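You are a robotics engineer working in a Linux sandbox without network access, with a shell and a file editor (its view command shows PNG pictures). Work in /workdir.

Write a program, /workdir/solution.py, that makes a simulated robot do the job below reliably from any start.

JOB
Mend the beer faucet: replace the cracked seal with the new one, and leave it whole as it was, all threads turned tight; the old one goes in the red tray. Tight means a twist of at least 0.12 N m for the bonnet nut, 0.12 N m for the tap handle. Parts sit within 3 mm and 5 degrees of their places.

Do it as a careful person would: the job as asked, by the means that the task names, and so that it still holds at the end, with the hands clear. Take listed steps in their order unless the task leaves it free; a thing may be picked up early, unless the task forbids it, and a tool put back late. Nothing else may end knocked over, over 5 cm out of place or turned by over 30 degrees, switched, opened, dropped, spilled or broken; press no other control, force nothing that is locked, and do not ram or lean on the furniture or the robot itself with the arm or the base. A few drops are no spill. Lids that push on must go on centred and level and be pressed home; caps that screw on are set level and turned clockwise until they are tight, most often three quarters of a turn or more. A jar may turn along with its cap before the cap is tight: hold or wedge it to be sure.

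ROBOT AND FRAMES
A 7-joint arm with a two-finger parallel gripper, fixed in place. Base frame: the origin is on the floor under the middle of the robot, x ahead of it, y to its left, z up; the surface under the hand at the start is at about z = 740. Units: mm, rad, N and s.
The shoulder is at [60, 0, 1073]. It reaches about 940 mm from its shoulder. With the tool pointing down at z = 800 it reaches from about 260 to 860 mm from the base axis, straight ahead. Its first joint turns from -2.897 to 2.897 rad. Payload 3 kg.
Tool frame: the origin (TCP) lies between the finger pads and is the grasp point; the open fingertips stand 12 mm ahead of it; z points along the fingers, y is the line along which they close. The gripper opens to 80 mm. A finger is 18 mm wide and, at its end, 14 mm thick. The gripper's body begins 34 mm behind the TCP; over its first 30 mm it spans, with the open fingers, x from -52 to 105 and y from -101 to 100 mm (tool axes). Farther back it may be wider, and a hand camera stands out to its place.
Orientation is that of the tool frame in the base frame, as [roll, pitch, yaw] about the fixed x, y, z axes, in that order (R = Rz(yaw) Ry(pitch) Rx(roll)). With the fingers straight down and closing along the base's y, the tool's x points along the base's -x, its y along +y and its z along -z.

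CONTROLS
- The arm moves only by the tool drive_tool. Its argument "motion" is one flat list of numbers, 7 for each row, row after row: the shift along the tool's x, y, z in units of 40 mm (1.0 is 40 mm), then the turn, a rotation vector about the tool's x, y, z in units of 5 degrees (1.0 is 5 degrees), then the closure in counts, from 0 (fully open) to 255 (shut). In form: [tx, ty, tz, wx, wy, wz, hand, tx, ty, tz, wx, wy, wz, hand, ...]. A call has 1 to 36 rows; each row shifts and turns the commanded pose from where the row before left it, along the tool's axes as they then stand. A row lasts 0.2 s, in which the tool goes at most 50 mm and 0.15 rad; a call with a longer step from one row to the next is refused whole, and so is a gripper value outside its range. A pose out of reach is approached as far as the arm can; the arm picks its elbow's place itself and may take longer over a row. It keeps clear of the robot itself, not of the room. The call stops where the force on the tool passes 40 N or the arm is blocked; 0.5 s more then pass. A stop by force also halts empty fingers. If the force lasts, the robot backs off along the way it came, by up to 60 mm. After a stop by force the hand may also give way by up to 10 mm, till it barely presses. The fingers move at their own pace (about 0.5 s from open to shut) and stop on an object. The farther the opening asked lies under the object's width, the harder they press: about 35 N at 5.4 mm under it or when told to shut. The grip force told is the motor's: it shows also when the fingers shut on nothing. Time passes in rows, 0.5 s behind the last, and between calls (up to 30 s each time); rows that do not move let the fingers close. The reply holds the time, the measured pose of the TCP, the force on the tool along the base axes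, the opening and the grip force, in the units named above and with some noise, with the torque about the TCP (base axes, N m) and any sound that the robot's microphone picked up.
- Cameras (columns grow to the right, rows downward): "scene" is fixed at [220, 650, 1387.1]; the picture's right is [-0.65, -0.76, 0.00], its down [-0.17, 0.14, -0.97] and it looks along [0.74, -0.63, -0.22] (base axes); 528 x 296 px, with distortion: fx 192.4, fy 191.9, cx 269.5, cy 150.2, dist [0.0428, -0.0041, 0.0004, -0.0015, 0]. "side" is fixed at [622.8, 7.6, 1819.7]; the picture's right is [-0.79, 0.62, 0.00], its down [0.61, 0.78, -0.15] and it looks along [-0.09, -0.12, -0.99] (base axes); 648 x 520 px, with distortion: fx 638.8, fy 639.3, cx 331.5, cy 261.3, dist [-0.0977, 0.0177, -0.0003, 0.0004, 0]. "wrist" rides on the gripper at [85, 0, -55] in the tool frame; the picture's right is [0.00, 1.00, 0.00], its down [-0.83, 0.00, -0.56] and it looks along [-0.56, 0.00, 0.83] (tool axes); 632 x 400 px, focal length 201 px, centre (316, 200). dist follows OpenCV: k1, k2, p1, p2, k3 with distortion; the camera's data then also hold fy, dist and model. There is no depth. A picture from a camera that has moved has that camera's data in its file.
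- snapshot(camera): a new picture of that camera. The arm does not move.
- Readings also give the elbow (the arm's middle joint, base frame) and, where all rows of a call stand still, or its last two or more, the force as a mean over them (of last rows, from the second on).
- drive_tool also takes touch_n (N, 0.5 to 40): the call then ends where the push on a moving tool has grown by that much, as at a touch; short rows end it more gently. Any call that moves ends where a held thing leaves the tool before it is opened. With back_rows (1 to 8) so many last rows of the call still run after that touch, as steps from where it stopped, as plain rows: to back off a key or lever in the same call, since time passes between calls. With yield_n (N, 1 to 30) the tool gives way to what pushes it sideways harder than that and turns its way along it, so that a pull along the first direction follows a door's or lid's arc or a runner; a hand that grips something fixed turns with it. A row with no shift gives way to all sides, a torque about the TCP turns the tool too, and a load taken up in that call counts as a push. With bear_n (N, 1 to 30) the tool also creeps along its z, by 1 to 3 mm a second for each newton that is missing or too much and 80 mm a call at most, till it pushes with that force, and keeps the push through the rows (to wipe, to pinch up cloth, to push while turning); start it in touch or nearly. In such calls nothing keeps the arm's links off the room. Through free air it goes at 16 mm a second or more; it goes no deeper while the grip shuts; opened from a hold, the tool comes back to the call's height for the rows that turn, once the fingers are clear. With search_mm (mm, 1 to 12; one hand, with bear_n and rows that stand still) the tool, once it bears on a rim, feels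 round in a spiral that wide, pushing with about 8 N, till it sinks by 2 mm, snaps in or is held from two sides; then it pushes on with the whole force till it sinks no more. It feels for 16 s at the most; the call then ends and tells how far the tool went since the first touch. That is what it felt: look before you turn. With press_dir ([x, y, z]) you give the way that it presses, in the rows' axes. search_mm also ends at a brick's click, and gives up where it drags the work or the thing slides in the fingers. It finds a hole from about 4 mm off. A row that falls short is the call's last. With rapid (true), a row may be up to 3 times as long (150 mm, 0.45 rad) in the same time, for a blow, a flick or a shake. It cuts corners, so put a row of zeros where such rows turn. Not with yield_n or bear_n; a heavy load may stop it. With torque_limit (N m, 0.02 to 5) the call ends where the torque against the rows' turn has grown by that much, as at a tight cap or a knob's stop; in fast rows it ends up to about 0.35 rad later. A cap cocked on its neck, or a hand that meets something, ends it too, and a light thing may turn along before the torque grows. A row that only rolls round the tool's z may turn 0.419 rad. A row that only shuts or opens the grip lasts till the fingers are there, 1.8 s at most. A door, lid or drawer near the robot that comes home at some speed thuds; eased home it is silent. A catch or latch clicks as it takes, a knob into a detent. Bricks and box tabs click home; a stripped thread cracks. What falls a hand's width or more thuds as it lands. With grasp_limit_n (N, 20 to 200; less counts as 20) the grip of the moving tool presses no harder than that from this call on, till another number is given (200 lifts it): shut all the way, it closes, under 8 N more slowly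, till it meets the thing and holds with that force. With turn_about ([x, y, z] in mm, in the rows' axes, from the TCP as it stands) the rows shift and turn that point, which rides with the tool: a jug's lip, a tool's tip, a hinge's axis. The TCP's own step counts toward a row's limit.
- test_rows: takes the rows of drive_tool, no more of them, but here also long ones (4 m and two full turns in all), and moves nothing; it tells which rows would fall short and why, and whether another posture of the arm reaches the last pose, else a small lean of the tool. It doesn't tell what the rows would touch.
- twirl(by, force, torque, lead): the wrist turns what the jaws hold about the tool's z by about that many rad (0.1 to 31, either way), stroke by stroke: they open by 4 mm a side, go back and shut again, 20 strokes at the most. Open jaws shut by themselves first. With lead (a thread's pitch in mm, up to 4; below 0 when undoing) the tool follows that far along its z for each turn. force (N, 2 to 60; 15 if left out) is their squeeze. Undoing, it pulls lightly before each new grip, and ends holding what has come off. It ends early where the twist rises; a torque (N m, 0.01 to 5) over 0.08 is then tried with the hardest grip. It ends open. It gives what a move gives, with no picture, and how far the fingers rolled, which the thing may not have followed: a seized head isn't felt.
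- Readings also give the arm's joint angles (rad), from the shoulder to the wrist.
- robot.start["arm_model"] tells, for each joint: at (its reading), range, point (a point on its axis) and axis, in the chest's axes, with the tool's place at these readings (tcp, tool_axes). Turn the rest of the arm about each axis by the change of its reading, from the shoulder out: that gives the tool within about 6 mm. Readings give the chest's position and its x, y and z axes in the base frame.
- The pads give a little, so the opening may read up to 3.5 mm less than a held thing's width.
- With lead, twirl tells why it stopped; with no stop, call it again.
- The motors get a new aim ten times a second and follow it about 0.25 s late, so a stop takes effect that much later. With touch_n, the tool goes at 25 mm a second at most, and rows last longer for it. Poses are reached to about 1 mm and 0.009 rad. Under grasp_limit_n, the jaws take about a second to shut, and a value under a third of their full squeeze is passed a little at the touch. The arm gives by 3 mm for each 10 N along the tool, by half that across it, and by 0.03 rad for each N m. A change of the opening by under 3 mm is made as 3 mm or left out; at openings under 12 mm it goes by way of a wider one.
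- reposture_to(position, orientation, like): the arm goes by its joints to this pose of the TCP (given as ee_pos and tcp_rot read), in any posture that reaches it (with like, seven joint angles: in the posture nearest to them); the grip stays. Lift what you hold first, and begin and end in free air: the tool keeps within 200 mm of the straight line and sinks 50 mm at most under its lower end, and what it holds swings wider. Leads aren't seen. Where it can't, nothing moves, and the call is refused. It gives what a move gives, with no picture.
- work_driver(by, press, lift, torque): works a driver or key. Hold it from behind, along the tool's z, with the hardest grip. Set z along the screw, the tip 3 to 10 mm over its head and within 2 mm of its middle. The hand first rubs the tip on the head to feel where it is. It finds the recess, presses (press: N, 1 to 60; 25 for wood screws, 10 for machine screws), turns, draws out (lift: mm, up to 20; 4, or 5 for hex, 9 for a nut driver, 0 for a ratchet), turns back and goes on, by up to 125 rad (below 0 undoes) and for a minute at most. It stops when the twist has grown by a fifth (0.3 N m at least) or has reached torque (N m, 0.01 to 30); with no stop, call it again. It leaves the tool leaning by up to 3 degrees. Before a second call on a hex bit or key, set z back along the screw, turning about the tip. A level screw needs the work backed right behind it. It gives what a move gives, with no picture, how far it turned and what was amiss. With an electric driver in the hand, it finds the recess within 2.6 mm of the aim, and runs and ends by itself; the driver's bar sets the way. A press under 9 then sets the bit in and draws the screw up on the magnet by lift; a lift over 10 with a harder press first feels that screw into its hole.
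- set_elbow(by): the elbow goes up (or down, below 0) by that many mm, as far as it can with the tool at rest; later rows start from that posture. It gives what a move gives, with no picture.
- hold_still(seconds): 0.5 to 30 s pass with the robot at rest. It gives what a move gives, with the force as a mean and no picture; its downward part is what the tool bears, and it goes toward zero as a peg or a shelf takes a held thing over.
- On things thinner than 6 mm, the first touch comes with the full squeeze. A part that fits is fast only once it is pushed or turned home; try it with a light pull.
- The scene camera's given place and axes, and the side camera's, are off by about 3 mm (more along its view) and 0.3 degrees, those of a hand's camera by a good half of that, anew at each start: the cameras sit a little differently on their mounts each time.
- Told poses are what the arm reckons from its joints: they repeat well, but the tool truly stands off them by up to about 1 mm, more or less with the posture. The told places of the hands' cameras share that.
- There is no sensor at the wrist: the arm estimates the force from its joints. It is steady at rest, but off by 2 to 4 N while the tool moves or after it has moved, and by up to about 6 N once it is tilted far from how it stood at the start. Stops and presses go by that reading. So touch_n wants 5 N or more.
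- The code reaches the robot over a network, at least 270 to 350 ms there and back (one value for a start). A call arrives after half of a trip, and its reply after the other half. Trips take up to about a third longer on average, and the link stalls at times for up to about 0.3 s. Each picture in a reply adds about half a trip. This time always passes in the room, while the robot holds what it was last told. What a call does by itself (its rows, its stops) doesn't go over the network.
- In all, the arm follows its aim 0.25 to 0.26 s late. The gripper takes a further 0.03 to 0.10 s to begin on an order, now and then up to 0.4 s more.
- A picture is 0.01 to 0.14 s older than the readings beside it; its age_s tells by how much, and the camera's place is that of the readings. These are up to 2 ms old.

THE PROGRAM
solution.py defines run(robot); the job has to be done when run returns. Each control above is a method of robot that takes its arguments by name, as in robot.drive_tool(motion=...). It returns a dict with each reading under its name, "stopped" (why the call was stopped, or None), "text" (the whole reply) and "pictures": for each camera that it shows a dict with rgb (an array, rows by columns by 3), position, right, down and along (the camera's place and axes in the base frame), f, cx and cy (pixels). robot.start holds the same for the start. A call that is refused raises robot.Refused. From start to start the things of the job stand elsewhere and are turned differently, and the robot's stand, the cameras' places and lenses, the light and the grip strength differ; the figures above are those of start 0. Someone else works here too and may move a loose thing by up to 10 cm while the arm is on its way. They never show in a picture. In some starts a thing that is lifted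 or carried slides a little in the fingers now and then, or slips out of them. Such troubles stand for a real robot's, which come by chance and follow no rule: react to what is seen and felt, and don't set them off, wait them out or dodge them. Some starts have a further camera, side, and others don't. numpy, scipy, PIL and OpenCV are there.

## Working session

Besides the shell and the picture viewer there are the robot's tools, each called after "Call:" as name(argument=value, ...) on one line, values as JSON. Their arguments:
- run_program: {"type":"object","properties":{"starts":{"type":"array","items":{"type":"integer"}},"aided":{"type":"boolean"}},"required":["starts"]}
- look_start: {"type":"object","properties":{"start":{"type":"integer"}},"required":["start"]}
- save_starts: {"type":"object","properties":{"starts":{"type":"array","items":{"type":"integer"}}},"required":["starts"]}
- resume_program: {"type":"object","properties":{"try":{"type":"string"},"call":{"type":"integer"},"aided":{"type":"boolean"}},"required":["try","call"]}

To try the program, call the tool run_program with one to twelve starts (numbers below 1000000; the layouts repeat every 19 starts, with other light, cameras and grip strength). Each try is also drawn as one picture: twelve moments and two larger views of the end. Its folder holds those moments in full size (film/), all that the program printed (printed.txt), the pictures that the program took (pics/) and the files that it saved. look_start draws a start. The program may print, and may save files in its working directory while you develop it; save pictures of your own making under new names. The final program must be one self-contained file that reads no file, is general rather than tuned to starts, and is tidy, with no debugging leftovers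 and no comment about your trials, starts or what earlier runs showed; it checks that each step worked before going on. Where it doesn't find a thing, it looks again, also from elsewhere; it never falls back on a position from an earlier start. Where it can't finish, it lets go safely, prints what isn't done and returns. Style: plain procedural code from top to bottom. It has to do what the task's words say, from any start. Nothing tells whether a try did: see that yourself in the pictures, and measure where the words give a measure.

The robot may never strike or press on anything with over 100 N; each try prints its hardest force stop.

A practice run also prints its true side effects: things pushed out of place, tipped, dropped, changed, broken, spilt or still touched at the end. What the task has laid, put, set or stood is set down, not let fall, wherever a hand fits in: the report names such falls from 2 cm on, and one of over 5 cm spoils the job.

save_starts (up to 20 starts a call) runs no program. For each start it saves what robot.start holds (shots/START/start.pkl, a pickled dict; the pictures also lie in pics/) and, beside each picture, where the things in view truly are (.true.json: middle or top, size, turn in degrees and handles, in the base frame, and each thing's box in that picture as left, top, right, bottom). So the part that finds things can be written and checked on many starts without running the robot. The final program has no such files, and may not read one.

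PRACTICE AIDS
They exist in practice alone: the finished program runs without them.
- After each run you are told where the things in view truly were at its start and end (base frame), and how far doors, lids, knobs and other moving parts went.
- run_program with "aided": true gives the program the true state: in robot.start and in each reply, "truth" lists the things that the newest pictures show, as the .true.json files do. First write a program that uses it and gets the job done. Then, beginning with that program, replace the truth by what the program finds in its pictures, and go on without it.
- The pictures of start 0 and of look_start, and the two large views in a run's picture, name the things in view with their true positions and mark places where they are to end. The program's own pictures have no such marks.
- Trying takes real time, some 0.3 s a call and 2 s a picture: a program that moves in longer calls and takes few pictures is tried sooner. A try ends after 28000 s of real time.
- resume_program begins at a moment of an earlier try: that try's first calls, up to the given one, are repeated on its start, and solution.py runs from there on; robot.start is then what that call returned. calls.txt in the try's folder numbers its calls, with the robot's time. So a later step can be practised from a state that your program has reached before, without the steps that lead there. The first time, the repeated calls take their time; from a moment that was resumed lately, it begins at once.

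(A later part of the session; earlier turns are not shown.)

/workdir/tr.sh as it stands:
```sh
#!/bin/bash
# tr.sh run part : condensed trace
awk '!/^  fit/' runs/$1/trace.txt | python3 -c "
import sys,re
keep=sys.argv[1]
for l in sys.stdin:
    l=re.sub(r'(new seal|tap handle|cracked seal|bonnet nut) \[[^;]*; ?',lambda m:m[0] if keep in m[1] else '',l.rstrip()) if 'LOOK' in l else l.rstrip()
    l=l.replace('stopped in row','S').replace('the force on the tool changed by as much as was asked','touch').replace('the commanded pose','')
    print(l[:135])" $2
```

Call:
run_program(starts=[311,312,313,314,315,316,317,318,319,320,321,322])

```text
start 311: the program ran to its end; ended at 899 s after 529 calls; force stops 0; side effects: none; picture: runs/044_start311/film.png
truly, at the start (base frame, mm): new seal middle [132.0, 800.0, 750.0], turned -111.0 degrees; bonnet nut middle [244.0, 682.0, 857.0], turned -45.0 degrees; tap handle middle [244.0, 682.0, 923.0], turned -45.0 degrees; faucet scrap top [375.0, 495.0, 744.0], turned -45.0 degrees
truly, at the end (base frame, mm): new seal middle [245.0, 684.0, 859.0], turned -124.0 degrees; bonnet nut middle [244.0, 683.0, 858.0], turned -166.0 degrees; tap handle middle [244.0, 683.0, 924.0], turned -178.0 degrees; cracked seal middle [377.0, 499.0, 748.0], turned -1.0 degrees; faucet scrap top [375.0, 495.0, 744.0], turned -45.0 degrees; beer faucet middle [262.0, 666.0, 819.0], turned -45.0 degrees; faucet leaflet middle [372.0, 838.0, 873.0], turned -42.0 degrees; bar mat middle [50.0, 788.0, 743.0], turned -31.0 degrees; red tray middle [375.0, 495.0, 752.0], turned -45.0 degrees; table football ball middle [541.0, 613.0, 761.0], turned -143.0 degrees; odds dish middle [541.0, 613.0, 749.0], turned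 -53.0 degrees
The faucet is mended.

start 312: the program ran to its end; ended at 825 s after 482 calls; force stops 0; side effects: none; picture: runs/044_start312/film.png
truly, at the start (base frame, mm): new seal middle [390.0, 279.0, 744.0], turned 152.0 degrees; bonnet nut middle [505.0, 260.0, 857.0], turned -90.0 degrees; tap handle middle [505.0, 260.0, 923.0], turned -90.0 degrees; faucet scrap top [465.0, 35.0, 744.0], turned -90.0 degrees; beer faucet middle [505.0, 235.0, 819.0], turned -90.0 degrees; red tray middle [465.0, 35.0, 752.0], turned -90.0 degrees; table football ball middle [580.0, -35.0, 761.0], turned 168.0 degrees; odds dish middle [580.0, -35.0, 749.0], turned -102.0 degrees
truly, at the end (base frame, mm): new seal middle [504.0, 262.0, 859.0], turned 134.0 degrees; bonnet nut middle [504.0, 262.0, 858.0], turned 163.0 degrees; tap handle middle [504.0, 262.0, 924.0], turned -165.0 degrees; cracked seal middle [473.0, 35.0, 748.0], turned -50.0 degrees; faucet scrap top [465.0, 35.0, 744.0], turned -90.0 degrees; beer faucet middle [504.0, 237.0, 819.0], turned -89.0 degrees; faucet leaflet middle [700.0, 326.0, 873.0], turned -90.0 degrees; bar mat middle [475.0, 460.0, 743.0], turned -90.0 degrees; red tray middle [465.0, 35.0, 752.0], turned -90.0 degrees; table football ball middle [580.0, -35.0, 761.0], turned 168.0 degrees; odds dish middle [580.0, -35.0, 749.0], turned -102.0 degrees
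The faucet is mended.

start 313: the program ran to its end; ended at 839 s after 503 calls; force stops 0; side effects: none; picture: runs/044_start313/film.png
truly, at the start (base frame, mm): new seal middle [187.0, 685.0, 750.0], turned -144.0 degrees; bonnet nut middle [350.0, 647.0, 857.0], turned -45.0 degrees; tap handle middle [350.0, 647.0, 923.0], turned -45.0 degrees; faucet scrap top [481.0, 460.0, 744.0], turned -45.0 degrees
truly, at the end (base frame, mm): new seal middle [351.0, 648.0, 859.0], turned -158.0 degrees; bonnet nut middle [350.0, 648.0, 858.0], turned -145.0 degrees; tap handle middle [350.0, 648.0, 924.0], turned 177.0 degrees; cracked seal middle [483.0, 462.0, 748.0], turned 3.0 degrees; faucet scrap top [481.0, 460.0, 744.0], turned -45.0 degrees; beer faucet middle [368.0, 630.0, 819.0], turned -45.0 degrees; faucet leaflet middle [499.0, 790.0, 873.0], turned -45.0 degrees; red tray middle [481.0, 460.0, 752.0], turned -45.0 degrees; bar mat middle [144.0, 753.0, 743.0], turned -17.0 degrees; table football ball middle [637.0, 461.0, 761.0], turned -140.0 degrees
The faucet is mended.

start 314: the program ran to its end; ended at 877 s after 530 calls; force stops 0; side effects: none; picture: runs/044_start314/film.png
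truly, at the start (base frame, mm): new seal middle [-9.0, 809.0, 750.0], turned -24.0 degrees; bonnet nut middle [173.0, 682.0, 857.0], turned -45.0 degrees; tap handle middle [173.0, 682.0, 923.0], turned -45.0 degrees; faucet scrap top [304.0, 495.0, 744.0], turned -45.0 degrees
truly, at the end (base frame, mm): new seal middle [173.0, 684.0, 859.0], turned -39.0 degrees; bonnet nut middle [174.0, 684.0, 858.0], turned -155.0 degrees; tap handle middle [174.0, 684.0, 924.0], turned 163.0 degrees; cracked seal middle [306.0, 500.0, 748.0], turned 9.0 degrees; faucet scrap top [304.0, 495.0, 744.0], turned -45.0 degrees; beer faucet middle [191.0, 666.0, 819.0], turned -45.0 degrees; faucet leaflet middle [281.0, 839.0, 873.0], turned -44.0 degrees; red tray middle [304.0, 495.0, 752.0], turned -45.0 degrees; bar mat middle [-30.0, 797.0, 743.0], turned -61.0 degrees; table football ball middle [459.0, 560.0, 761.0], turned -119.0 degrees; odds dish middle [459.0, 560.0, 749.0], turned -29.0 degrees
The faucet is mended.

start 315: the program ran to its end; ended at 858 s after 513 calls; force stops 0; side effects: none; picture: runs/044_start315/film.png
truly, at the start (base frame, mm): new seal middle [409.0, 296.0, 744.0], turned -54.0 degrees; bonnet nut middle [505.0, 310.0, 857.0], turned -90.0 degrees; tap handle middle [505.0, 310.0, 923.0], turned -90.0 degrees; faucet scrap top [465.0, 85.0, 744.0], turned -90.0 degrees; beer faucet middle [505.0, 285.0, 819.0], turned -90.0 degrees
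truly, at the end (base frame, mm): new seal middle [507.0, 311.0, 859.0], turned -50.0 degrees; bonnet nut middle [506.0, 311.0, 858.0], turned 166.0 degrees; tap handle middle [506.0, 311.0, 924.0], turned -179.0 degrees; cracked seal middle [466.0, 84.0, 748.0], turned -49.0 degrees; faucet scrap top [465.0, 85.0, 744.0], turned -90.0 degrees; beer faucet middle [506.0, 286.0, 819.0], turned -90.0 degrees; faucet leaflet middle [702.0, 329.0, 873.0], turned -90.0 degrees; bar mat middle [475.0, 510.0, 743.0], turned -90.0 degrees; red tray middle [465.0, 85.0, 752.0], turned -90.0 degrees; table football ball middle [544.0, -24.0, 761.0], turned 175.0 degrees
The faucet is mended.

start 316: the program ran to its end; ended at 877 s after 506 calls; force stops 1, the hardest at 40 N; side effects: none; picture: runs/044_start316/film.png
truly, at the start (base frame, mm): new seal middle [375.0, 218.0, 744.0], turned -152.0 degrees; bonnet nut middle [505.0, 310.0, 857.0], turned -90.0 degrees; tap handle middle [505.0, 310.0, 923.0], turned -90.0 degrees; faucet scrap top [465.0, 85.0, 744.0], turned -90.0 degrees
truly, at the end (base frame, mm): new seal middle [508.0, 311.0, 859.0], turned 173.0 degrees; bonnet nut middle [507.0, 311.0, 858.0], turned 79.0 degrees; tap handle middle [507.0, 311.0, 924.0], turned 170.0 degrees; cracked seal middle [467.0, 86.0, 748.0], turned -61.0 degrees; faucet scrap top [465.0, 85.0, 744.0], turned -90.0 degrees; beer faucet middle [507.0, 286.0, 819.0], turned -91.0 degrees; faucet leaflet middle [719.0, 310.0, 873.0], turned -89.0 degrees; bar mat middle [475.0, 510.0, 743.0], turned -90.0 degrees; red tray middle [465.0, 85.0, 752.0], turned -90.0 degrees; table football ball middle [587.0, -18.0, 761.0], turned 178.0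 degrees
The faucet is mended.

start 317: the program ran to its end; ended at 856 s after 499 calls; force stops 0; side effects: none; picture: runs/044_start317/film.png
truly, at the start (base frame, mm): new seal middle [472.0, 338.0, 744.0], turned 0.0 degrees; bonnet nut middle [605.0, 260.0, 857.0], turned -90.0 degrees; tap handle middle [605.0, 260.0, 923.0], turned -90.0 degrees; faucet scrap top [565.0, 35.0, 744.0], turned -90.0 degrees
truly, at the end (base frame, mm): new seal middle [608.0, 260.0, 859.0], turned -50.0 degrees; bonnet nut middle [607.0, 261.0, 858.0], turned 101.0 degrees; tap handle middle [607.0, 261.0, 924.0], turned 166.0 degrees; cracked seal middle [572.0, 35.0, 748.0], turned -98.0 degrees; faucet scrap top [565.0, 35.0, 744.0], turned -90.0 degrees; beer faucet middle [607.0, 236.0, 819.0], turned -90.0 degrees; faucet leaflet middle [800.0, 340.0, 873.0], turned -90.0 degrees; bar mat middle [575.0, 460.0, 743.0], turned -90.0 degrees; red tray middle [565.0, 35.0, 752.0], turned -90.0 degrees; table football ball middle [675.0, -37.0, 761.0], turned 168.0 degrees; odds dish middle [675.0, -37.0, 749.0], turned -102.0 degrees
The faucet is mended.

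start 318: the program ran to its end; ended at 888 s after 530 calls; force stops 0; side effects: none; picture: runs/044_start318/film.png
truly, at the start (base frame, mm): new seal middle [190.0, 659.0, 744.0], turned 115.0 degrees; bonnet nut middle [315.0, 682.0, 857.0], turned -45.0 degrees; tap handle middle [315.0, 682.0, 923.0], turned -45.0 degrees; faucet scrap top [445.0, 495.0, 744.0], turned -45.0 degrees
truly, at the end (base frame, mm): new seal middle [316.0, 684.0, 859.0], turned 131.0 degrees; bonnet nut middle [315.0, 684.0, 858.0], turned -157.0 degrees; tap handle middle [315.0, 684.0, 924.0], turned -131.0 degrees; cracked seal middle [448.0, 501.0, 748.0], turned -4.0 degrees; faucet scrap top [445.0, 495.0, 744.0], turned -45.0 degrees; beer faucet middle [333.0, 666.0, 819.0], turned -46.0 degrees; faucet leaflet middle [455.0, 836.0, 873.0], turned -47.0 degrees; bar mat middle [152.0, 803.0, 743.0], turned -45.0 degrees; red tray middle [445.0, 495.0, 752.0], turned -45.0 degrees; table football ball middle [585.0, 513.0, 761.0], turned -137.0 degrees; odds dish middle [585.0, 513.0, 749.0], turned -47.0 degrees
The faucet is mended.

start 319: the program ran to its end; ended at 870 s after 500 calls; force stops 0; side effects: none; picture: runs/044_start319/film.png
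truly, at the start (base frame, mm): new seal middle [368.0, 252.0, 744.0], turned 159.0 degrees; bonnet nut middle [555.0, 360.0, 857.0], turned -90.0 degrees; tap handle middle [555.0, 360.0, 923.0], turned -90.0 degrees; faucet scrap top [515.0, 135.0, 744.0], turned -90.0 degrees
truly, at the end (base frame, mm): new seal middle [557.0, 361.0, 859.0], turned 119.0 degrees; bonnet nut middle [557.0, 361.0, 858.0], turned 60.0 degrees; tap handle middle [557.0, 361.0, 924.0], turned 122.0 degrees; cracked seal middle [521.0, 137.0, 748.0], turned -51.0 degrees; faucet scrap top [515.0, 135.0, 744.0], turned -90.0 degrees; beer faucet middle [556.0, 336.0, 819.0], turned -91.0 degrees; faucet leaflet middle [755.0, 388.0, 873.0], turned -88.0 degrees; bar mat middle [525.0, 560.0, 743.0], turned -90.0 degrees; red tray middle [515.0, 135.0, 752.0], turned -90.0 degrees; table football ball middle [629.0, 26.0, 761.0], turned 177.0 degrees
The faucet is mended.

start 320: the program ran to its end; ended at 895 s after 508 calls; force stops 0; side effects: none; picture: runs/044_start320/film.png
truly, at the start (base frame, mm): new seal middle [522.0, 660.0, 750.0], turned 102.0 degrees; bonnet nut middle [605.0, 410.0, 857.0], turned -90.0 degrees; tap handle middle [605.0, 410.0, 923.0], turned -90.0 degrees; faucet scrap top [565.0, 185.0, 744.0], turned -90.0 degrees
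truly, at the end (base frame, mm): new seal middle [606.0, 411.0, 859.0], turned 91.0 degrees; bonnet nut middle [606.0, 411.0, 858.0], turned 138.0 degrees; tap handle middle [606.0, 411.0, 924.0], turned 116.0 degrees; cracked seal middle [570.0, 186.0, 748.0], turned -46.0 degrees; faucet scrap top [565.0, 185.0, 744.0], turned -90.0 degrees; beer faucet middle [606.0, 386.0, 819.0], turned -90.0 degrees; faucet leaflet middle [793.0, 451.0, 873.0], turned -90.0 degrees; red tray middle [565.0, 185.0, 752.0], turned -90.0 degrees; bar mat middle [504.0, 645.0, 743.0], turned -84.0 degrees; table football ball middle [723.0, 160.0, 761.0], turned -162.0 degrees; odds dish middle [723.0, 160.0, 749.0], turned -72.0 degrees
The faucet is mended.

start 321: the program ran to its end; ended at 904 s after 524 calls; force stops 0; side effects: none; picture: runs/044_start321/film.png
truly, at the start (base frame, mm): new seal middle [38.0, 649.0, 750.0], turned 151.0 degrees; bonnet nut middle [279.0, 647.0, 857.0], turned -45.0 degrees; tap handle middle [279.0, 647.0, 923.0], turned -45.0 degrees; faucet scrap top [410.0, 460.0, 744.0], turned -45.0 degrees
truly, at the end (base frame, mm): new seal middle [280.0, 649.0, 859.0], turned 103.0 degrees; bonnet nut middle [280.0, 648.0, 858.0], turned -146.0 degrees; tap handle middle [280.0, 648.0, 924.0], turned 169.0 degrees; cracked seal middle [413.0, 465.0, 748.0], turned -14.0 degrees; faucet scrap top [410.0, 460.0, 744.0], turned -45.0 degrees; beer faucet middle [297.0, 631.0, 819.0], turned -46.0 degrees; faucet leaflet middle [404.0, 802.0, 873.0], turned -44.0 degrees; red tray middle [410.0, 460.0, 752.0], turned -45.0 degrees; bar mat middle [45.0, 747.0, 743.0], turned -42.0 degrees; table football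 ball middle [564.0, 539.0, 761.0], turned -154.0 degrees; odds dish middle [564.0, 539.0, 749.0], turned -64.0 degrees
The faucet is mended.

start 322: the program ran to its end; ended at 919 s after 538 calls; force stops 0; side effects: none; picture: runs/044_start322/film.png
truly, at the start (base frame, mm): new seal middle [408.0, 621.0, 750.0], turned -99.0 degrees; bonnet nut middle [505.0, 360.0, 857.0], turned -90.0 degrees; tap handle middle [505.0, 360.0, 923.0], turned -90.0 degrees; faucet scrap top [465.0, 135.0, 744.0], turned -90.0 degrees; table football ball middle [570.0, 70.0, 761.0], turned 176.0 degrees; red tray middle [465.0, 135.0, 752.0], turned -90.0 degrees; odds dish middle [570.0, 70.0, 749.0], turned -94.0 degrees
truly, at the end (base frame, mm): new seal middle [508.0, 362.0, 859.0], turned -160.0 degrees; bonnet nut middle [508.0, 362.0, 858.0], turned 68.0 degrees; tap handle middle [508.0, 362.0, 924.0], turned 131.0 degrees; cracked seal middle [471.0, 137.0, 748.0], turned -47.0 degrees; faucet scrap top [465.0, 135.0, 744.0], turned -90.0 degrees; beer faucet middle [507.0, 337.0, 819.0], turned -90.0 degrees; faucet leaflet middle [692.0, 373.0, 873.0], turned -90.0 degrees; bar mat middle [463.0, 578.0, 743.0], turned -80.0 degrees; red tray middle [465.0, 135.0, 752.0], turned -90.0 degrees; table football ball middle [570.0, 70.0, 761.0], turned 176.0 degrees; odds dish middle [570.0, 70.0, 749.0], turned -94.0 degrees
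The faucet is mended.
```

```bash
cd /workdir; cp solution.py final_v6.py; ls runs/044_start316 runs/044_start316/film; head -5 runs/044_start316/calls.txt | cut -c1-300; grep -n -i "stop" runs/044_start316/calls.txt | cut -c1-260 | head -60
```

```text
runs/044_start316:
calls.txt
film
film.png
pics
printed.txt
solution.py

runs/044_start316/film:
00_0s.png
01_41s.png
02_78s.png
03_111s.png
04_160s.png
05_224s.png
06_279s.png
07_391s.png
08_540s.png
09_669s.png
10_782s.png
11_877s.png
1 0.3 s test_rows
2 2.2 s drive_tool
3 3.2 s drive_tool
4 3.6 s snapshot
5 6.5 s drive_tool
```

```bash
cd /workdir && cat > twin.sh <<'E'
#!/bin/bash
# logging twin of the final program: same calls, no extra looks
grep -v -E '^\s+look\(bot, "[a-z ]*"\)  #DEV' dev.py > solution.py
E
chmod +x twin.sh; ./twin.sh; diff dev.py solution.py
```

```text
842d841
<     look(bot, "gripped")  #DEV
884d882
<     look(bot, "set")  #DEV
916d913
<     look(bot, "laid")  #DEV
940d936
<     look(bot, "leaned")  #DEV
943d938
<     look(bot, "swung")  #DEV
946d940
<     look(bot, "tipped")  #DEV
1057d1050
<     look(bot, "over stem")  #DEV
1195d1187
<     look(bot, "done")  #DEV
```

Call:
run_program(starts=[316], aided=true)

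```text
start 316: the program ran to its end; ended at 942 s after 556 calls; force stops 0; side effects: none; picture: runs/045_start316/film.png
truly, at the start (base frame, mm): new seal middle [375.0, 218.0, 744.0], turned -152.0 degrees; bonnet nut middle [505.0, 310.0, 857.0], turned -90.0 degrees; tap handle middle [505.0, 310.0, 923.0], turned -90.0 degrees; faucet scrap top [465.0, 85.0, 744.0], turned -90.0 degrees
truly, at the end (base frame, mm): new seal middle [507.0, 310.0, 859.0], turned 174.0 degrees; bonnet nut middle [507.0, 311.0, 858.0], turned 85.0 degrees; tap handle middle [507.0, 311.0, 924.0], turned 163.0 degrees; cracked seal middle [465.0, 86.0, 748.0], turned -55.0 degrees; faucet scrap top [465.0, 85.0, 744.0], turned -90.0 degrees; beer faucet middle [506.0, 286.0, 819.0], turned -91.0 degrees; faucet leaflet middle [719.0, 310.0, 873.0], turned -89.0 degrees; bar mat middle [475.0, 510.0, 743.0], turned -90.0 degrees; red tray middle [465.0, 85.0, 752.0], turned -90.0 degrees; table football ball middle [587.0, -18.0, 761.0], turned 178.0 degrees
STOP 585.2 stopped in row 10: it sank and bears again, or is held from two sides; the commanded pose is now the measured one
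STOP 785.0 stopped in row 5: the held thing left the tool; the commanded pose is now the measured one
Trying to screw the tap handle tight: the tap handle slipped out of the fingers.
The faucet is mended.
```

```bash
cd /workdir && cp final_v6.py solution.py; python3 - <<'E'
def seq(r):
    L=[l.split() for l in open(f'runs/{r}/calls.txt')]
    o=[];t0=0
    for l in L:
        t=float(l[1]); o.append((int(l[0]),t,t-t0,' '.join(l[3:]))); t0=t
    return o
for r in ('044_start316','044_start315'):
    s=seq(r); print(r,{x[3] for x in s})
    line=''
    for n,t,d,w in s:
        if w=='snapshot': line+=f'\n[{n}@{t:.0f}] '
        else: line+=f'{d:.1f} '
    import re
    print(re.sub(r'\n(\[\d+@\d+\] (?:\S+ ){0,3})(?=\n)',r' \1',line))
E
```

```text
044_start316 {'test_rows', 'snapshot', 'drive_tool'}
0.3 1.9 1.0  [4@4] 2.9  [6@7] 2.3  [8@10] 2.3  [10@12] 3.3  [12@16] 5.3  [14@22] 3.3  [16@25] 3.4  [18@29] 2.4  [20@32] 2.3  [22@34] 2.4  [24@37] 4.3 1.4 
[27@43] 1.8 1.0 1.9 3.1 1.1 1.3 1.1 1.5 1.1 1.1 1.2 2.7 1.3 1.0 1.9 2.6 1.1 1.3 2.7 1.2 1.0 1.7 2.7 1.2 1.3 2.7 1.2 1.1 1.3 2.6 1.2 1.7 2.7 1.3 1.1 1.2 2.7 1.1 1.2 2.7 1.3 1.2 1.6 2.8 1.1 1.1 1.1 1.0 1.4 2.6 1.4 2.3 5.5 
[81@134] 3.2 6.8 7.2 1.3 1.6 1.8 1.6  [89@158] 2.7  [91@161] 1.9 
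[93@163] 1.8 2.9 2.5 1.2 1.2 1.3 1.3 1.1 1.0 1.1 1.1 1.3 2.7 1.2 1.1 1.4 2.4 1.1 1.8 2.5 1.2 1.2 1.2 2.6 1.1 1.4 1.1 1.0 1.4 2.5 1.3 1.0 1.3 2.5 1.1 1.3 2.5 1.2 1.1 1.3 2.5 1.0 1.1 1.0 1.3 2.5 1.2 1.1 1.3 2.6 1.0 1.2 1.3 2.6 1.3 1.0 2.2 2.4 1.1 1.1 1.0 1.1 1.0 1.4 2.5 1.2 1.1 1.1 2.4 1.2 1.4 2.5 1.2 1.2 1.3 2.4 1.1 1.1 1.1 1.0 1.2 1.3 2.5 1.4 1.0 1.6 2.4 1.1 1.3 2.5 1.3 1.0 2.2 2.4 1.1 1.1 1.0 1.3 2.5 1.3 1.1 1.2 2.5 1.0 1.1 1.1 1.1 1.0 1.9 2.4 1.3 2.7 6.1 
[207@340] 2.4 6.7 4.9 1.4 1.4 2.1 2.3  [215@361] 2.7  [217@364] 1.9 
[219@367] 1.8 3.3 2.6 1.1 1.3 1.0 1.1 1.1 1.1 1.0 1.9 2.7 4.1 
[233@391] 2.0 6.7 4.3 1.3 1.9  [239@408] 2.0 2.4  [242@412] 2.6  [244@416] 1.9 
[246@418] 1.8 1.1 1.1 3.3 3.0 2.1 2.0  [254@433] 2.5 9.3 
[257@445] 1.7 1.1 1.1 3.8 1.1 1.1 1.1 1.0 1.1 1.3 1.5 2.9 2.9 1.3 1.1 1.1 1.1 1.1 1.1 8.1 1.5 1.3 1.5 1.7  [282@488] 2.7  [284@491] 2.0 
[286@493] 1.3 1.0 1.1 1.1 1.1 3.2 2.9 1.1 1.8 1.7  [297@510] 2.7  [299@513] 1.8 
[301@515] 1.7 1.2 2.9 2.8 2.2 2.2  [308@529] 2.6 8.4 
[311@540] 1.7 1.1 1.1 1.0 1.1 1.1 1.6 1.1 1.8 1.4 2.9 3.4 1.4 1.1 1.0 1.1 1.1 1.0 5.4 3.9 1.7 1.2 2.9 1.0 1.3 1.1 2.5 1.2 2.4 1.1 1.3 1.1 2.4 1.7 2.5 1.2 1.2 1.1 2.5 1.6 2.5 1.1 1.3 1.0 2.5 1.7 2.6 1.1 1.3 1.0 2.5 1.3 2.4 1.1 1.3 1.1 2.6 1.2 2.5 1.0 1.3 1.1 3.3 2.1 2.5 1.3 1.3 1.0 2.5 1.7 2.5 1.1 1.4 1.0 3.3 1.3 2.3 1.1 1.2 1.1 2.9 1.6 2.6 1.1 1.3 1.1 2.9 1.7 2.5 1.1 1.3 1.1 2.5 1.2 2.3 1.1 1.3 1.0 1.5 1.3 1.5 6.1  [414@717] 2.7  [416@720] 2.0 
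[418@723] 1.8 2.9 2.5 1.1 2.1 1.1  [425@735] 1.9  [427@737] 2.7  [429@740] 1.8  [431@742] 1.9 2.2  [434@747] 3.2 6.4  [437@757] 1.4 
[439@758] 1.7 1.1 1.0 1.1 2.5 1.2 1.1 1.2 1.5 3.1 2.6 2.9 1.0 1.1 1.1 4.0 1.3 2.8 1.1 1.3 1.1 3.9 1.1 2.7 1.1 1.3 1.1 2.6 1.3 2.7 1.0 1.3 1.1 2.8 1.3 1.9 1.1 1.3 1.0 4.0 1.3 2.8 1.1 1.3 1.1 2.7 1.3 2.8 1.0 1.4 1.1 3.7 1.3 2.7 1.0 1.3 1.1 1.4 1.2 1.6 5.6 
[501@868] 1.8 1.9 2.7 1.1 1.6 
044_start315 {'test_rows', 'snapshot', 'drive_tool'}
0.2 2.4 1.1  [4@4] 2.5  [6@7] 2.2  [8@9] 2.2  [10@12] 2.2  [12@14] 5.1  [14@20] 3.3  [16@23] 3.2  [18@27] 2.2  [20@29] 2.2  [22@32] 2.2  [24@34] 4.3 1.4 
[27@40] 1.7 1.0 1.0 1.1 1.0 1.9 2.9 1.0 1.2 1.1 1.4 1.0 1.0 1.0 1.0 1.3 2.7 1.2 1.0 1.2 2.6 1.1 1.7 2.7 1.2 1.1 1.2 2.6 1.1 1.0 1.0 1.0 1.0 1.2 2.6 1.3 1.0 1.1 2.6 1.0 1.1 1.8 2.6 1.3 1.0 1.4 2.7 0.9 1.1 1.2 2.6 1.2 1.0 1.1 2.7 1.0 1.0 1.0 1.0 1.1 1.2 2.7 1.2 2.3 5.5 
[93@139] 1.9 6.6 7.3 1.3 1.6 1.4 2.9  [101@163] 2.6  [103@166] 1.8 
[105@168] 1.7 3.1 2.9 1.0 1.3 1.0 1.2 1.8 2.6 1.3 1.0 1.2 2.4 1.0 1.1 1.0 1.0 1.8 2.6 1.2 1.0 1.3 2.6 1.1 1.0 1.0 1.2 2.6 1.3 1.0 1.3 2.8 1.0 1.8 2.4 1.2 1.0 1.2 2.6 1.0 1.0 1.0 1.1 1.0 1.2 3.0 1.2 1.0 1.2 2.7 1.0 1.0 1.1 1.1 1.0 1.3 2.6 1.2 1.0 1.3 2.6 1.0 1.0 1.3 2.6 1.2 1.0 1.2 2.6 1.1 1.7 2.6 1.3 1.0 1.2 2.7 1.0 1.3 2.7 1.2 1.1 1.2 2.6 1.0 2.1 2.8 1.2 1.0 2.0 2.7 1.0 1.3 2.7 1.3 1.0 1.2 2.6 1.1 1.0 1.0 1.1 1.0 1.3 2.7 1.2 2.6 5.7 
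[213@337] 2.7 6.8 4.3 1.2 1.4 2.3 2.0  [221@358] 2.6  [223@361] 2.0 
[225@364] 1.7 3.3 2.5 1.0 1.3 1.0 1.0 1.1 1.0 1.0 2.0 2.6 4.1 
[239@388] 2.1 6.7 3.8 1.2 1.8  [245@403] 1.9 2.6  [248@408] 1.2 2.4  [251@412] 1.8 
[253@414] 1.3 1.0 1.0 1.1 1.1 3.2 3.0 2.0 1.9  [263@430] 3.2 9.2 
[266@443] 1.6 1.1 4.3 1.1 1.0 1.0 1.5 1.4 2.8 2.2 1.2 1.1 8.0 1.5 1.0 1.4 1.6  [284@477] 2.6  [286@480] 1.8 
[288@482] 1.2 1.1 1.0 3.3 2.7 1.0 1.4 1.7  [297@496] 2.6  [299@499] 1.8 
[301@501] 1.8 1.0 1.0 1.1 1.0 2.9 3.0 2.0 2.1  [311@517] 2.8 8.8 
[314@529] 2.2 1.0 1.0 1.5 1.1 1.1 1.0 1.0 1.0 1.2 1.5 2.8 2.4 1.6 1.0 1.0 1.0 1.1 1.0 8.0 1.2 2.9 1.0 1.3 1.0 2.8 1.2 2.5 1.0 1.3 1.0 2.8 1.2 2.4 1.0 1.3 1.0 2.4 1.3 2.4 1.1 1.2 1.1 3.6 1.5 2.4 1.0 1.3 1.0 2.6 1.6 2.4 1.1 1.2 1.0 2.4 1.5 2.4 1.1 1.2 1.0 2.4 1.6 2.5 1.0 1.4 1.1 2.9 1.2 2.4 1.0 1.3 1.0 2.4 1.6 2.5 1.0 1.2 1.0 2.5 1.6 2.5 1.0 1.3 1.0 2.9 1.6 2.7 1.0 1.3 1.0 2.6 1.2 2.5 1.0 1.2 1.1 1.3 1.3 1.4 6.4  [416@699] 2.6  [418@702] 1.7 
[420@704] 1.7 1.0 1.1 1.0 1.0 2.8 2.6 1.0 2.1 1.0  [431@720] 1.8  [433@722] 2.6  [435@725] 1.8  [437@727] 1.7 2.1  [440@731] 2.3 6.1  [443@740] 1.3 
[445@742] 1.6 1.0 2.6 1.0 1.7 1.5 3.0 2.8 2.9 1.0 1.2 1.1 1.0 1.0 2.9 3.0 1.6 1.2 2.9 1.0 1.2 1.0 2.6 1.2 2.7 1.1 1.2 1.0 2.6 1.2 2.7 1.0 1.2 1.0 2.7 1.2 2.7 1.0 1.2 1.0 3.1 1.3 2.6 1.0 1.2 1.1 2.7 1.3 2.6 1.0 1.3 1.0 2.4 1.3 1.8 1.0 1.2 1.0 1.3 1.2 1.4 6.0 
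[508@848] 1.7 2.1 2.8 1.1 1.6 
```

```bash
cd /workdir && cat > solution.py <<'E'
def run(robot):
    print(robot.start["text"][:1200])
E
```

```text
(no output)
```

Call:
resume_program(try="044_start316", call=331)

```text
start 316: the program ran to its end; ended at 576 s after 0 calls; force stops 1, the hardest at 40 N; side effects: faucet bonnet is still touched; picture: runs/046_start316/film.png
truly, at the start (base frame, mm): new seal middle [375.0, 218.0, 744.0], turned -152.0 degrees; bonnet nut middle [505.0, 310.0, 857.0], turned -90.0 degrees; tap handle middle [505.0, 310.0, 923.0], turned -90.0 degrees; faucet scrap top [465.0, 85.0, 744.0], turned -90.0 degrees
truly, at the end (base frame, mm): new seal middle [506.0, 310.0, 859.0], turned 174.0 degrees; bonnet nut middle [505.0, 310.0, 866.0], turned 72.0 degrees; tap handle middle [416.0, 380.0, 781.0], turned 143.0 degrees; cracked seal middle [467.0, 86.0, 748.0], turned -61.0 degrees; faucet scrap top [465.0, 85.0, 744.0], turned -90.0 degrees; beer faucet middle [505.0, 285.0, 819.0], turned -90.0 degrees; faucet leaflet middle [719.0, 310.0, 873.0], turned -89.0 degrees; bar mat middle [475.0, 510.0, 743.0], turned -90.0 degrees; red tray middle [465.0, 85.0, 752.0], turned -90.0 degrees; table football ball middle [587.0, -18.0, 761.0], turned 178.0 degrees; odds dish middle [587.0, -18.0, 749.0], turned -92.0 degrees
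t: 575.5
ee_pos: [504.8, 310.0, 875.6]
tcp_rot: [-3.138, -0.003, 3.14]
ft_force: [-1.3, -0.9, -0.2]
mean force: [-2.9, -1.57, 3.4]
torque: [0.23, -0.17, 0.0]
grip_width: 27.4
gripper_force: 39.6
joint angles: [0.391, 0.297, 0.213, 2.248, -0.11, 0.611, 0.688]
elbow: [209.9, 81.0, 1352.0]
joints allow a turn about the tool's z of: [1.571, -4.887]
the tool went since the first touch: [-1.1, -0.3, -24.0]
chest position: [-0.0, 0.1, 1072.8]
chest axes: [[1.0, 0.0, 0.0], [0.0, 1.0, 0.0], [0.0, 0.0, 1.0]]
stops so far: 1, the hardest at 40 N
stopped in row 10: it sank and bears again, or is held from two sides; the commanded pose is now the measured one
```

```bash
cd /workdir && python3 summ.py 'runs/045_*'; ./twin.sh
```

```text
316 r0.07 t0.8 t0.3 t0.2 L0.4 Ss0.2 t0.3 Sn24.3 srch srch Sn0.1 T-0.1 t0.5 [STOP 785.0  5: the held thing left the t] [tap handle slipped out of the fingers] Sh0.0 T0.4 t0.6 | stem 0.54 MOVED new seal 197 @28stem tilt 0 MOVED bonnet nut 196 @36stem tilt 0 MOVED tap handle 186 @53handle tilt 0
```

Call:
run_program(starts=[400,401,402,403,404,405,406,407,408,409,410,411], aided=true)

```text
start 400: the program ran to its end; ended at 873 s after 522 calls; force stops 0; side effects: none; picture: runs/047_start400/film.png
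truly, at the start (base frame, mm): new seal middle [129.0, 460.0, 744.0], turned 71.0 degrees; bonnet nut middle [209.0, 576.0, 857.0], turned -45.0 degrees; tap handle middle [209.0, 576.0, 923.0], turned -45.0 degrees; faucet scrap top [339.0, 389.0, 744.0], turned -45.0 degrees
truly, at the end (base frame, mm): new seal middle [209.0, 578.0, 859.0], turned 34.0 degrees; bonnet nut middle [209.0, 578.0, 857.0], turned -128.0 degrees; tap handle middle [209.0, 578.0, 924.0], turned -144.0 degrees; cracked seal middle [343.0, 398.0, 748.0], turned -7.0 degrees; faucet scrap top [339.0, 389.0, 744.0], turned -45.0 degrees; beer faucet middle [226.0, 560.0, 819.0], turned -45.0 degrees; faucet leaflet middle [363.0, 731.0, 873.0], turned -45.0 degrees; bar mat middle [46.0, 697.0, 743.0], turned -45.0 degrees; table football ball middle [417.0, 453.0, 761.0], turned -134.0 degrees; red tray middle [339.0, 389.0, 752.0], turned -45.0 degrees; odds dish middle [417.0, 453.0, 749.0], turned -44.0 degrees
The faucet is mended.

start 401: the program ran to its end; ended at 839 s after 512 calls; force stops 0; side effects: none; picture: runs/047_start401/film.png
truly, at the start (base frame, mm): new seal middle [164.0, 462.0, 744.0], turned -121.0 degrees; bonnet nut middle [244.0, 612.0, 857.0], turned -45.0 degrees; tap handle middle [244.0, 612.0, 923.0], turned -45.0 degrees; faucet scrap top [375.0, 424.0, 744.0], turned -45.0 degrees
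truly, at the end (base frame, mm): new seal middle [245.0, 615.0, 859.0], turned -171.0 degrees; bonnet nut middle [245.0, 614.0, 858.0], turned 176.0 degrees; tap handle middle [245.0, 614.0, 924.0], turned -167.0 degrees; cracked seal middle [379.0, 430.0, 748.0], turned 4.0 degrees; faucet scrap top [375.0, 424.0, 744.0], turned -45.0 degrees; beer faucet middle [262.0, 596.0, 819.0], turned -46.0 degrees; faucet leaflet middle [364.0, 762.0, 873.0], turned -43.0 degrees; bar mat middle [81.0, 732.0, 743.0], turned -45.0 degrees; red tray middle [375.0, 424.0, 752.0], turned -45.0 degrees; table football ball middle [477.0, 373.0, 761.0], turned -142.0 degrees
The faucet is mended.

start 402: the program ran to its end; ended at 891 s after 523 calls; force stops 0; side effects: none; picture: runs/047_start402/film.png
truly, at the start (base frame, mm): new seal middle [48.0, 604.0, 744.0], turned -143.0 degrees; bonnet nut middle [173.0, 612.0, 857.0], turned -45.0 degrees; tap handle middle [173.0, 612.0, 923.0], turned -45.0 degrees; faucet scrap top [304.0, 424.0, 744.0], turned -45.0 degrees; table football ball middle [467.0, 447.0, 761.0], turned -133.0 degrees; red tray middle [304.0, 424.0, 752.0], turned -45.0 degrees; odds dish middle [467.0, 447.0, 749.0], turned -43.0 degrees
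truly, at the end (base frame, mm): new seal middle [174.0, 614.0, 859.0], turned 118.0 degrees; bonnet nut middle [174.0, 614.0, 858.0], turned 150.0 degrees; tap handle middle [174.0, 614.0, 924.0], turned -175.0 degrees; cracked seal middle [307.0, 431.0, 748.0], turned -14.0 degrees; faucet scrap top [304.0, 424.0, 744.0], turned -45.0 degrees; beer faucet middle [191.0, 596.0, 819.0], turned -46.0 degrees; faucet leaflet middle [301.0, 790.0, 873.0], turned -45.0 degrees; bar mat middle [11.0, 732.0, 743.0], turned -45.0 degrees; red tray middle [304.0, 424.0, 752.0], turned -45.0 degrees; table football ball middle [467.0, 447.0, 761.0], turned -133.0 degrees
STOP 498.5 stopped in row 10: it sank and bears again, or is held from two sides; the commanded pose is now the measured one
The faucet is mended.

start 403: the program ran to its end; ended at 815 s after 499 calls; force stops 0; side effects: none; picture: runs/047_start403/film.png
truly, at the start (base frame, mm): new seal middle [163.0, 579.0, 744.0], turned 172.0 degrees; bonnet nut middle [279.0, 647.0, 857.0], turned -45.0 degrees; tap handle middle [279.0, 647.0, 923.0], turned -45.0 degrees; faucet scrap top [410.0, 460.0, 744.0], turned -45.0 degrees
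truly, at the end (base frame, mm): new seal middle [278.0, 649.0, 859.0], turned 137.0 degrees; bonnet nut middle [279.0, 648.0, 858.0], turned -176.0 degrees; tap handle middle [279.0, 648.0, 924.0], turned -176.0 degrees; cracked seal middle [412.0, 467.0, 748.0], turned -3.0 degrees; faucet scrap top [410.0, 460.0, 744.0], turned -45.0 degrees; beer faucet middle [297.0, 631.0, 819.0], turned -45.0 degrees; faucet leaflet middle [419.0, 785.0, 873.0], turned -42.0 degrees; bar mat middle [117.0, 767.0, 743.0], turned -45.0 degrees; red tray middle [410.0, 460.0, 752.0], turned -45.0 degrees; table football ball middle [546.0, 440.0, 761.0], turned -116.0 degrees
The faucet is mended.

start 404: the program ran to its end; ended at 892 s after 514 calls; force stops 0; side effects: none; picture: runs/047_start404/film.png
truly, at the start (base frame, mm): new seal middle [437.0, 537.0, 750.0], turned 169.0 degrees; bonnet nut middle [555.0, 310.0, 857.0], turned -90.0 degrees; tap handle middle [555.0, 310.0, 923.0], turned -90.0 degrees; faucet scrap top [515.0, 85.0, 744.0], turned -90.0 degrees
truly, at the end (base frame, mm): new seal middle [557.0, 311.0, 859.0], turned 113.0 degrees; bonnet nut middle [557.0, 311.0, 858.0], turned 69.0 degrees; tap handle middle [557.0, 311.0, 924.0], turned 153.0 degrees; cracked seal middle [517.0, 87.0, 748.0], turned -60.0 degrees; faucet scrap top [515.0, 85.0, 744.0], turned -90.0 degrees; beer faucet middle [556.0, 286.0, 819.0], turned -91.0 degrees; faucet leaflet middle [762.0, 370.0, 873.0], turned -91.0 degrees; red tray middle [515.0, 85.0, 752.0], turned -90.0 degrees; bar mat middle [458.0, 517.0, 743.0], turned -79.0 degrees; table football ball middle [714.0, 75.0, 761.0], turned -154.0 degrees; odds dish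 middle [714.0, 75.0, 749.0], turned -64.0 degrees
The faucet is mended.

start 405: the program ran to its end; ended at 868 s after 501 calls; force stops 0; side effects: none; picture: runs/047_start405/film.png
truly, at the start (base frame, mm): new seal middle [113.0, 636.0, 744.0], turned -68.0 degrees; bonnet nut middle [315.0, 682.0, 857.0], turned -45.0 degrees; tap handle middle [315.0, 682.0, 923.0], turned -45.0 degrees; faucet scrap top [445.0, 495.0, 744.0], turned -45.0 degrees; beer faucet middle [332.0, 665.0, 819.0], turned -45.0 degrees
truly, at the end (base frame, mm): new seal middle [316.0, 684.0, 859.0], turned -106.0 degrees; bonnet nut middle [315.0, 683.0, 857.0], turned -164.0 degrees; tap handle middle [315.0, 683.0, 924.0], turned -173.0 degrees; cracked seal middle [448.0, 499.0, 748.0], turned 1.0 degrees; faucet scrap top [445.0, 495.0, 744.0], turned -45.0 degrees; beer faucet middle [333.0, 666.0, 819.0], turned -46.0 degrees; faucet leaflet middle [464.0, 835.0, 873.0], turned -45.0 degrees; bar mat middle [152.0, 803.0, 743.0], turned -45.0 degrees; red tray middle [445.0, 495.0, 752.0], turned -45.0 degrees; table football ball middle [586.0, 508.0, 761.0], turned -109.0 degrees; odds dish middle [586.0, 508.0, 749.0], turned -19.0 degrees
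no match at hover new seal
The faucet is mended.

start 406: the program ran to its end; ended at 885 s after 512 calls; force stops 0; side effects: none; picture: runs/047_start406/film.png
truly, at the start (base frame, mm): new seal middle [132.0, 800.0, 750.0], turned -111.0 degrees; bonnet nut middle [244.0, 682.0, 857.0], turned -45.0 degrees; tap handle middle [244.0, 682.0, 923.0], turned -45.0 degrees; faucet scrap top [375.0, 495.0, 744.0], turned -45.0 degrees; red tray middle [375.0, 495.0, 752.0], turned -45.0 degrees; beer faucet middle [262.0, 665.0, 819.0], turned -45.0 degrees
truly, at the end (base frame, mm): new seal middle [245.0, 685.0, 859.0], turned -122.0 degrees; bonnet nut middle [245.0, 685.0, 858.0], turned -154.0 degrees; tap handle middle [245.0, 685.0, 924.0], turned -178.0 degrees; cracked seal middle [376.0, 498.0, 748.0], turned -11.0 degrees; faucet scrap top [375.0, 495.0, 744.0], turned -45.0 degrees; beer faucet middle [262.0, 667.0, 819.0], turned -46.0 degrees; faucet leaflet middle [372.0, 838.0, 873.0], turned -42.0 degrees; bar mat middle [50.0, 789.0, 743.0], turned -31.0 degrees; red tray middle [375.0, 495.0, 752.0], turned -45.0 degrees; table football ball middle [541.0, 613.0, 761.0], turned -143.0 degrees; odds dish middle [541.0, 613.0, 749.0], turned -53.0 degrees
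STOP 579.9 stopped in row 10: it sank and bears again, or is held from two sides; the commanded pose is now the measured one
The faucet is mended.

start 407: the program ran to its end; ended at 1082 s after 604 calls; force stops 1, the hardest at 40 N; side effects: none; picture: runs/047_start407/film.png
truly, at the start (base frame, mm): new seal middle [390.0, 279.0, 744.0], turned 152.0 degrees; bonnet nut middle [505.0, 260.0, 857.0], turned -90.0 degrees; tap handle middle [505.0, 260.0, 923.0], turned -90.0 degrees; faucet scrap top [465.0, 35.0, 744.0], turned -90.0 degrees; red tray middle [465.0, 35.0, 752.0], turned -90.0 degrees; table football ball middle [580.0, -35.0, 761.0], turned 168.0 degrees; odds dish middle [580.0, -35.0, 749.0], turned -102.0 degrees
truly, at the end (base frame, mm): new seal middle [504.0, 263.0, 859.0], turned 133.0 degrees; bonnet nut middle [503.0, 263.0, 858.0], turned 170.0 degrees; tap handle middle [587.0, 285.0, 752.0], turned -169.0 degrees; cracked seal middle [475.0, 34.0, 748.0], turned -39.0 degrees; faucet scrap top [465.0, 35.0, 744.0], turned -90.0 degrees; red tray middle [465.0, 35.0, 752.0], turned -90.0 degrees; table football ball middle [580.0, -35.0, 761.0], turned 168.0 degrees; odds dish middle [580.0, -35.0, 749.0], turned -102.0 degrees; beer faucet middle [504.0, 238.0, 819.0], turned -89.0 degrees
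STOP 616.8 stopped in row 1: the force on the tool passed its limit at 40 N (the readings are from after the stop); the commanded pose is now the measured one
Trying to screw the bonnet nut tight: the arm was stopped: stopped in row 1: the force on the tool passed its limit at 40 N (the readings are from after the stop); the commanded pose is now the measured one.
STOP 799.7 stopped in row 6: the held thing left the tool; the commanded pose is now the measured one
Trying to screw the tap handle tight: the tap handle slipped out of the fingers.
no match at hover tap handle
The tap handle has fallen over; standing it up.
Trying to screw the tap handle tight: the hand met something on its way down.
The tap handle has fallen over; standing it up.
Trying to screw the tap handle tight: the hand met something on its way down.
The tap handle has fallen over; standing it up.
Trying to screw the tap handle tight: the hand met something on its way down.
Trying to screw the tap handle tight: the tap handle was not found.
Not done: screw the tap handle tight

start 408: the program ran to its end; ended at 879 s after 516 calls; force stops 0; side effects: none; picture: runs/047_start408/film.png
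truly, at the start (base frame, mm): new seal middle [187.0, 685.0, 750.0], turned -144.0 degrees; bonnet nut middle [350.0, 647.0, 857.0], turned -45.0 degrees; tap handle middle [350.0, 647.0, 923.0], turned -45.0 degrees; faucet scrap top [481.0, 460.0, 744.0], turned -45.0 degrees
truly, at the end (base frame, mm): new seal middle [352.0, 648.0, 859.0], turned -158.0 degrees; bonnet nut middle [351.0, 648.0, 858.0], turned -170.0 degrees; tap handle middle [351.0, 648.0, 924.0], turned -158.0 degrees; cracked seal middle [483.0, 466.0, 748.0], turned -9.0 degrees; faucet scrap top [481.0, 460.0, 744.0], turned -45.0 degrees; beer faucet middle [368.0, 630.0, 819.0], turned -46.0 degrees; faucet leaflet middle [499.0, 790.0, 873.0], turned -45.0 degrees; red tray middle [481.0, 460.0, 752.0], turned -45.0 degrees; bar mat middle [144.0, 753.0, 743.0], turned -17.0 degrees; table football ball middle [637.0, 461.0, 761.0], turned -140.0 degrees
STOP 574.1 stopped in row 10: it sank and bears again, or is held from two sides; the commanded pose is now the measured one
STOP 786.3 stopped in row 10: it sank and bears again, or is held from two sides; the commanded pose is now the measured one
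The faucet is mended.

start 409: the program ran to its end; ended at 907 s after 498 calls; force stops 0; side effects: none; picture: runs/047_start409/film.png
truly, at the start (base frame, mm): new seal middle [-9.0, 809.0, 750.0], turned -24.0 degrees; bonnet nut middle [173.0, 682.0, 857.0], turned -45.0 degrees; tap handle middle [173.0, 682.0, 923.0], turned -45.0 degrees; faucet scrap top [304.0, 495.0, 744.0], turned -45.0 degrees
truly, at the end (base frame, mm): new seal middle [173.0, 683.0, 859.0], turned -39.0 degrees; bonnet nut middle [173.0, 683.0, 858.0], turned -118.0 degrees; tap handle middle [173.0, 683.0, 924.0], turned -176.0 degrees; cracked seal middle [305.0, 502.0, 748.0], turned -3.0 degrees; faucet scrap top [304.0, 495.0, 744.0], turned -45.0 degrees; beer faucet middle [190.0, 665.0, 819.0], turned -45.0 degrees; faucet leaflet middle [281.0, 839.0, 873.0], turned -44.0 degrees; red tray middle [304.0, 495.0, 752.0], turned -45.0 degrees; bar mat middle [-30.0, 797.0, 743.0], turned -61.0 degrees; table football ball middle [459.0, 560.0, 761.0], turned -119.0 degrees; odds dish middle [459.0, 560.0, 749.0], turned -29.0 degrees
The faucet is mended.

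start 410: the program ran to its end; ended at 401 s after 249 calls; force stops 0; side effects: none; picture: runs/047_start410/film.png
truly, at the start (base frame, mm): new seal middle [409.0, 295.0, 744.0], turned -54.0 degrees; bonnet nut middle [505.0, 310.0, 857.0], turned -90.0 degrees; tap handle middle [505.0, 310.0, 923.0], turned -90.0 degrees; faucet scrap top [465.0, 85.0, 744.0], turned -90.0 degrees; table football ball middle [544.0, -24.0, 761.0], turned 175.0 degrees; red tray middle [465.0, 85.0, 752.0], turned -90.0 degrees
truly, at the end (base frame, mm): new seal middle [409.0, 295.0, 744.0], turned -54.0 degrees; bonnet nut middle [505.0, 310.0, 857.0], turned -90.0 degrees; tap handle middle [577.0, 508.0, 757.0], turned 118.0 degrees; faucet scrap top [465.0, 85.0, 744.0], turned -90.0 degrees; table football ball middle [544.0, -24.0, 761.0], turned 175.0 degrees; red tray middle [465.0, 85.0, 752.0], turned -90.0 degrees; odds dish middle [544.0, -24.0, 749.0], turned -95.0 degrees; beer faucet middle [505.0, 285.0, 819.0], turned -90.0 degrees
truly, parts that move: nailer trigger slides from 0 (shut) to 8 (open) mm: -0 at the start, -0 to -0 on the way, -0 at the end
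STOP 128.3 stopped in row 21: the held thing left the tool; the commanded pose is now the measured one
Trying to take off the tap handle: the tap handle slipped out of the fingers.
Trying to take off the tap handle: the tap handle was not found.
Trying to take off the tap handle: the tap handle was not found.
Trying to take off the tap handle: the tap handle was not found.
Trying to take off the tap handle: the tap handle was not found.
Not done: take off the tap handle; take off the bonnet nut; take off the cracked seal; lay the cracked seal in the red tray; fit the new seal; screw the bonnet nut tight; screw the tap handle tight

start 411: the program ran to its end; ended at 864 s after 511 calls; force stops 0; side effects: none; picture: runs/047_start411/film.png
truly, at the start (base frame, mm): new seal middle [375.0, 218.0, 744.0], turned -152.0 degrees; bonnet nut middle [505.0, 310.0, 857.0], turned -90.0 degrees; tap handle middle [505.0, 310.0, 923.0], turned -90.0 degrees; faucet scrap top [465.0, 85.0, 744.0], turned -90.0 degrees
truly, at the end (base frame, mm): new seal middle [506.0, 311.0, 859.0], turned 173.0 degrees; bonnet nut middle [506.0, 311.0, 858.0], turned 82.0 degrees; tap handle middle [506.0, 311.0, 924.0], turned 179.0 degrees; cracked seal middle [465.0, 86.0, 748.0], turned -55.0 degrees; faucet scrap top [465.0, 85.0, 744.0], turned -90.0 degrees; beer faucet middle [506.0, 286.0, 819.0], turned -90.0 degrees; faucet leaflet middle [719.0, 311.0, 873.0], turned -89.0 degrees; bar mat middle [475.0, 510.0, 743.0], turned -90.0 degrees; red tray middle [465.0, 85.0, 752.0], turned -90.0 degrees; table football ball middle [587.0, -18.0, 761.0], turned 178.0 degrees
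STOP 772.8 stopped in row 10: it sank and bears again, or is held from two sides; the commanded pose is now the measured one
The faucet is mended.
```

```bash
cd /workdir && python3 summ.py 'runs/047_start407' 'runs/047_start410'; ./tr.sh 047_start410 handle | awk '/LOOK 1[0-9] spot/{f=1} f' | cut -c1-130 | head -70; grep -n "blob\|fit" runs/047_start410/trace.txt | tail -5
```

```text
407 r0.3 t0.6 t0.3 t0.5 L0.1 Ss-0.3 t0.0 Sn1.8 [STOP 616.8  1: the force on the tool pas] [arm was stopped:  1: the force on the to] A1.6/3/0.0 t5.6 T-0.1 A2.0/3/0.1 t0.1 [STOP 799.7  6: the held thing left the t] [tap handle slipped out of the fingers] [no match at hover tap handle] [hand met something on its way down] [hand met something on its way down] [hand met something on its way down] [tap handle was not found] | stem 0.85 MOVED new seal 164 @28stem tilt 0 MOVED bonnet nut 167 @36stem tilt 0 MOVED tap handle 153 @49handle tilt 87
410 r0.09 t1.2 [STOP 128.3  21: the held thing left the ] [tap handle slipped out of the fingers] [tap handle was not found] [tap handle was not found] [tap handle was not found] [tap handle was not found] | stem 0.82 MOVED tap handle 268 @13handle tilt 97
291:  blob tap handle [718.17 -86.33 789.2 ] 365.58 0.47
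299:  blob tap handle [483.69 386.78 789.2 ] 596.78 1.0
304:  blob tap handle [728.75 -88.69 789.2 ] 305.68 0.58
312:  blob tap handle [539.94 513.9  789.2 ] 479.85 1.0
315:  blob tap handle [510.7  393.23 789.2 ] 606.94 0.99
```

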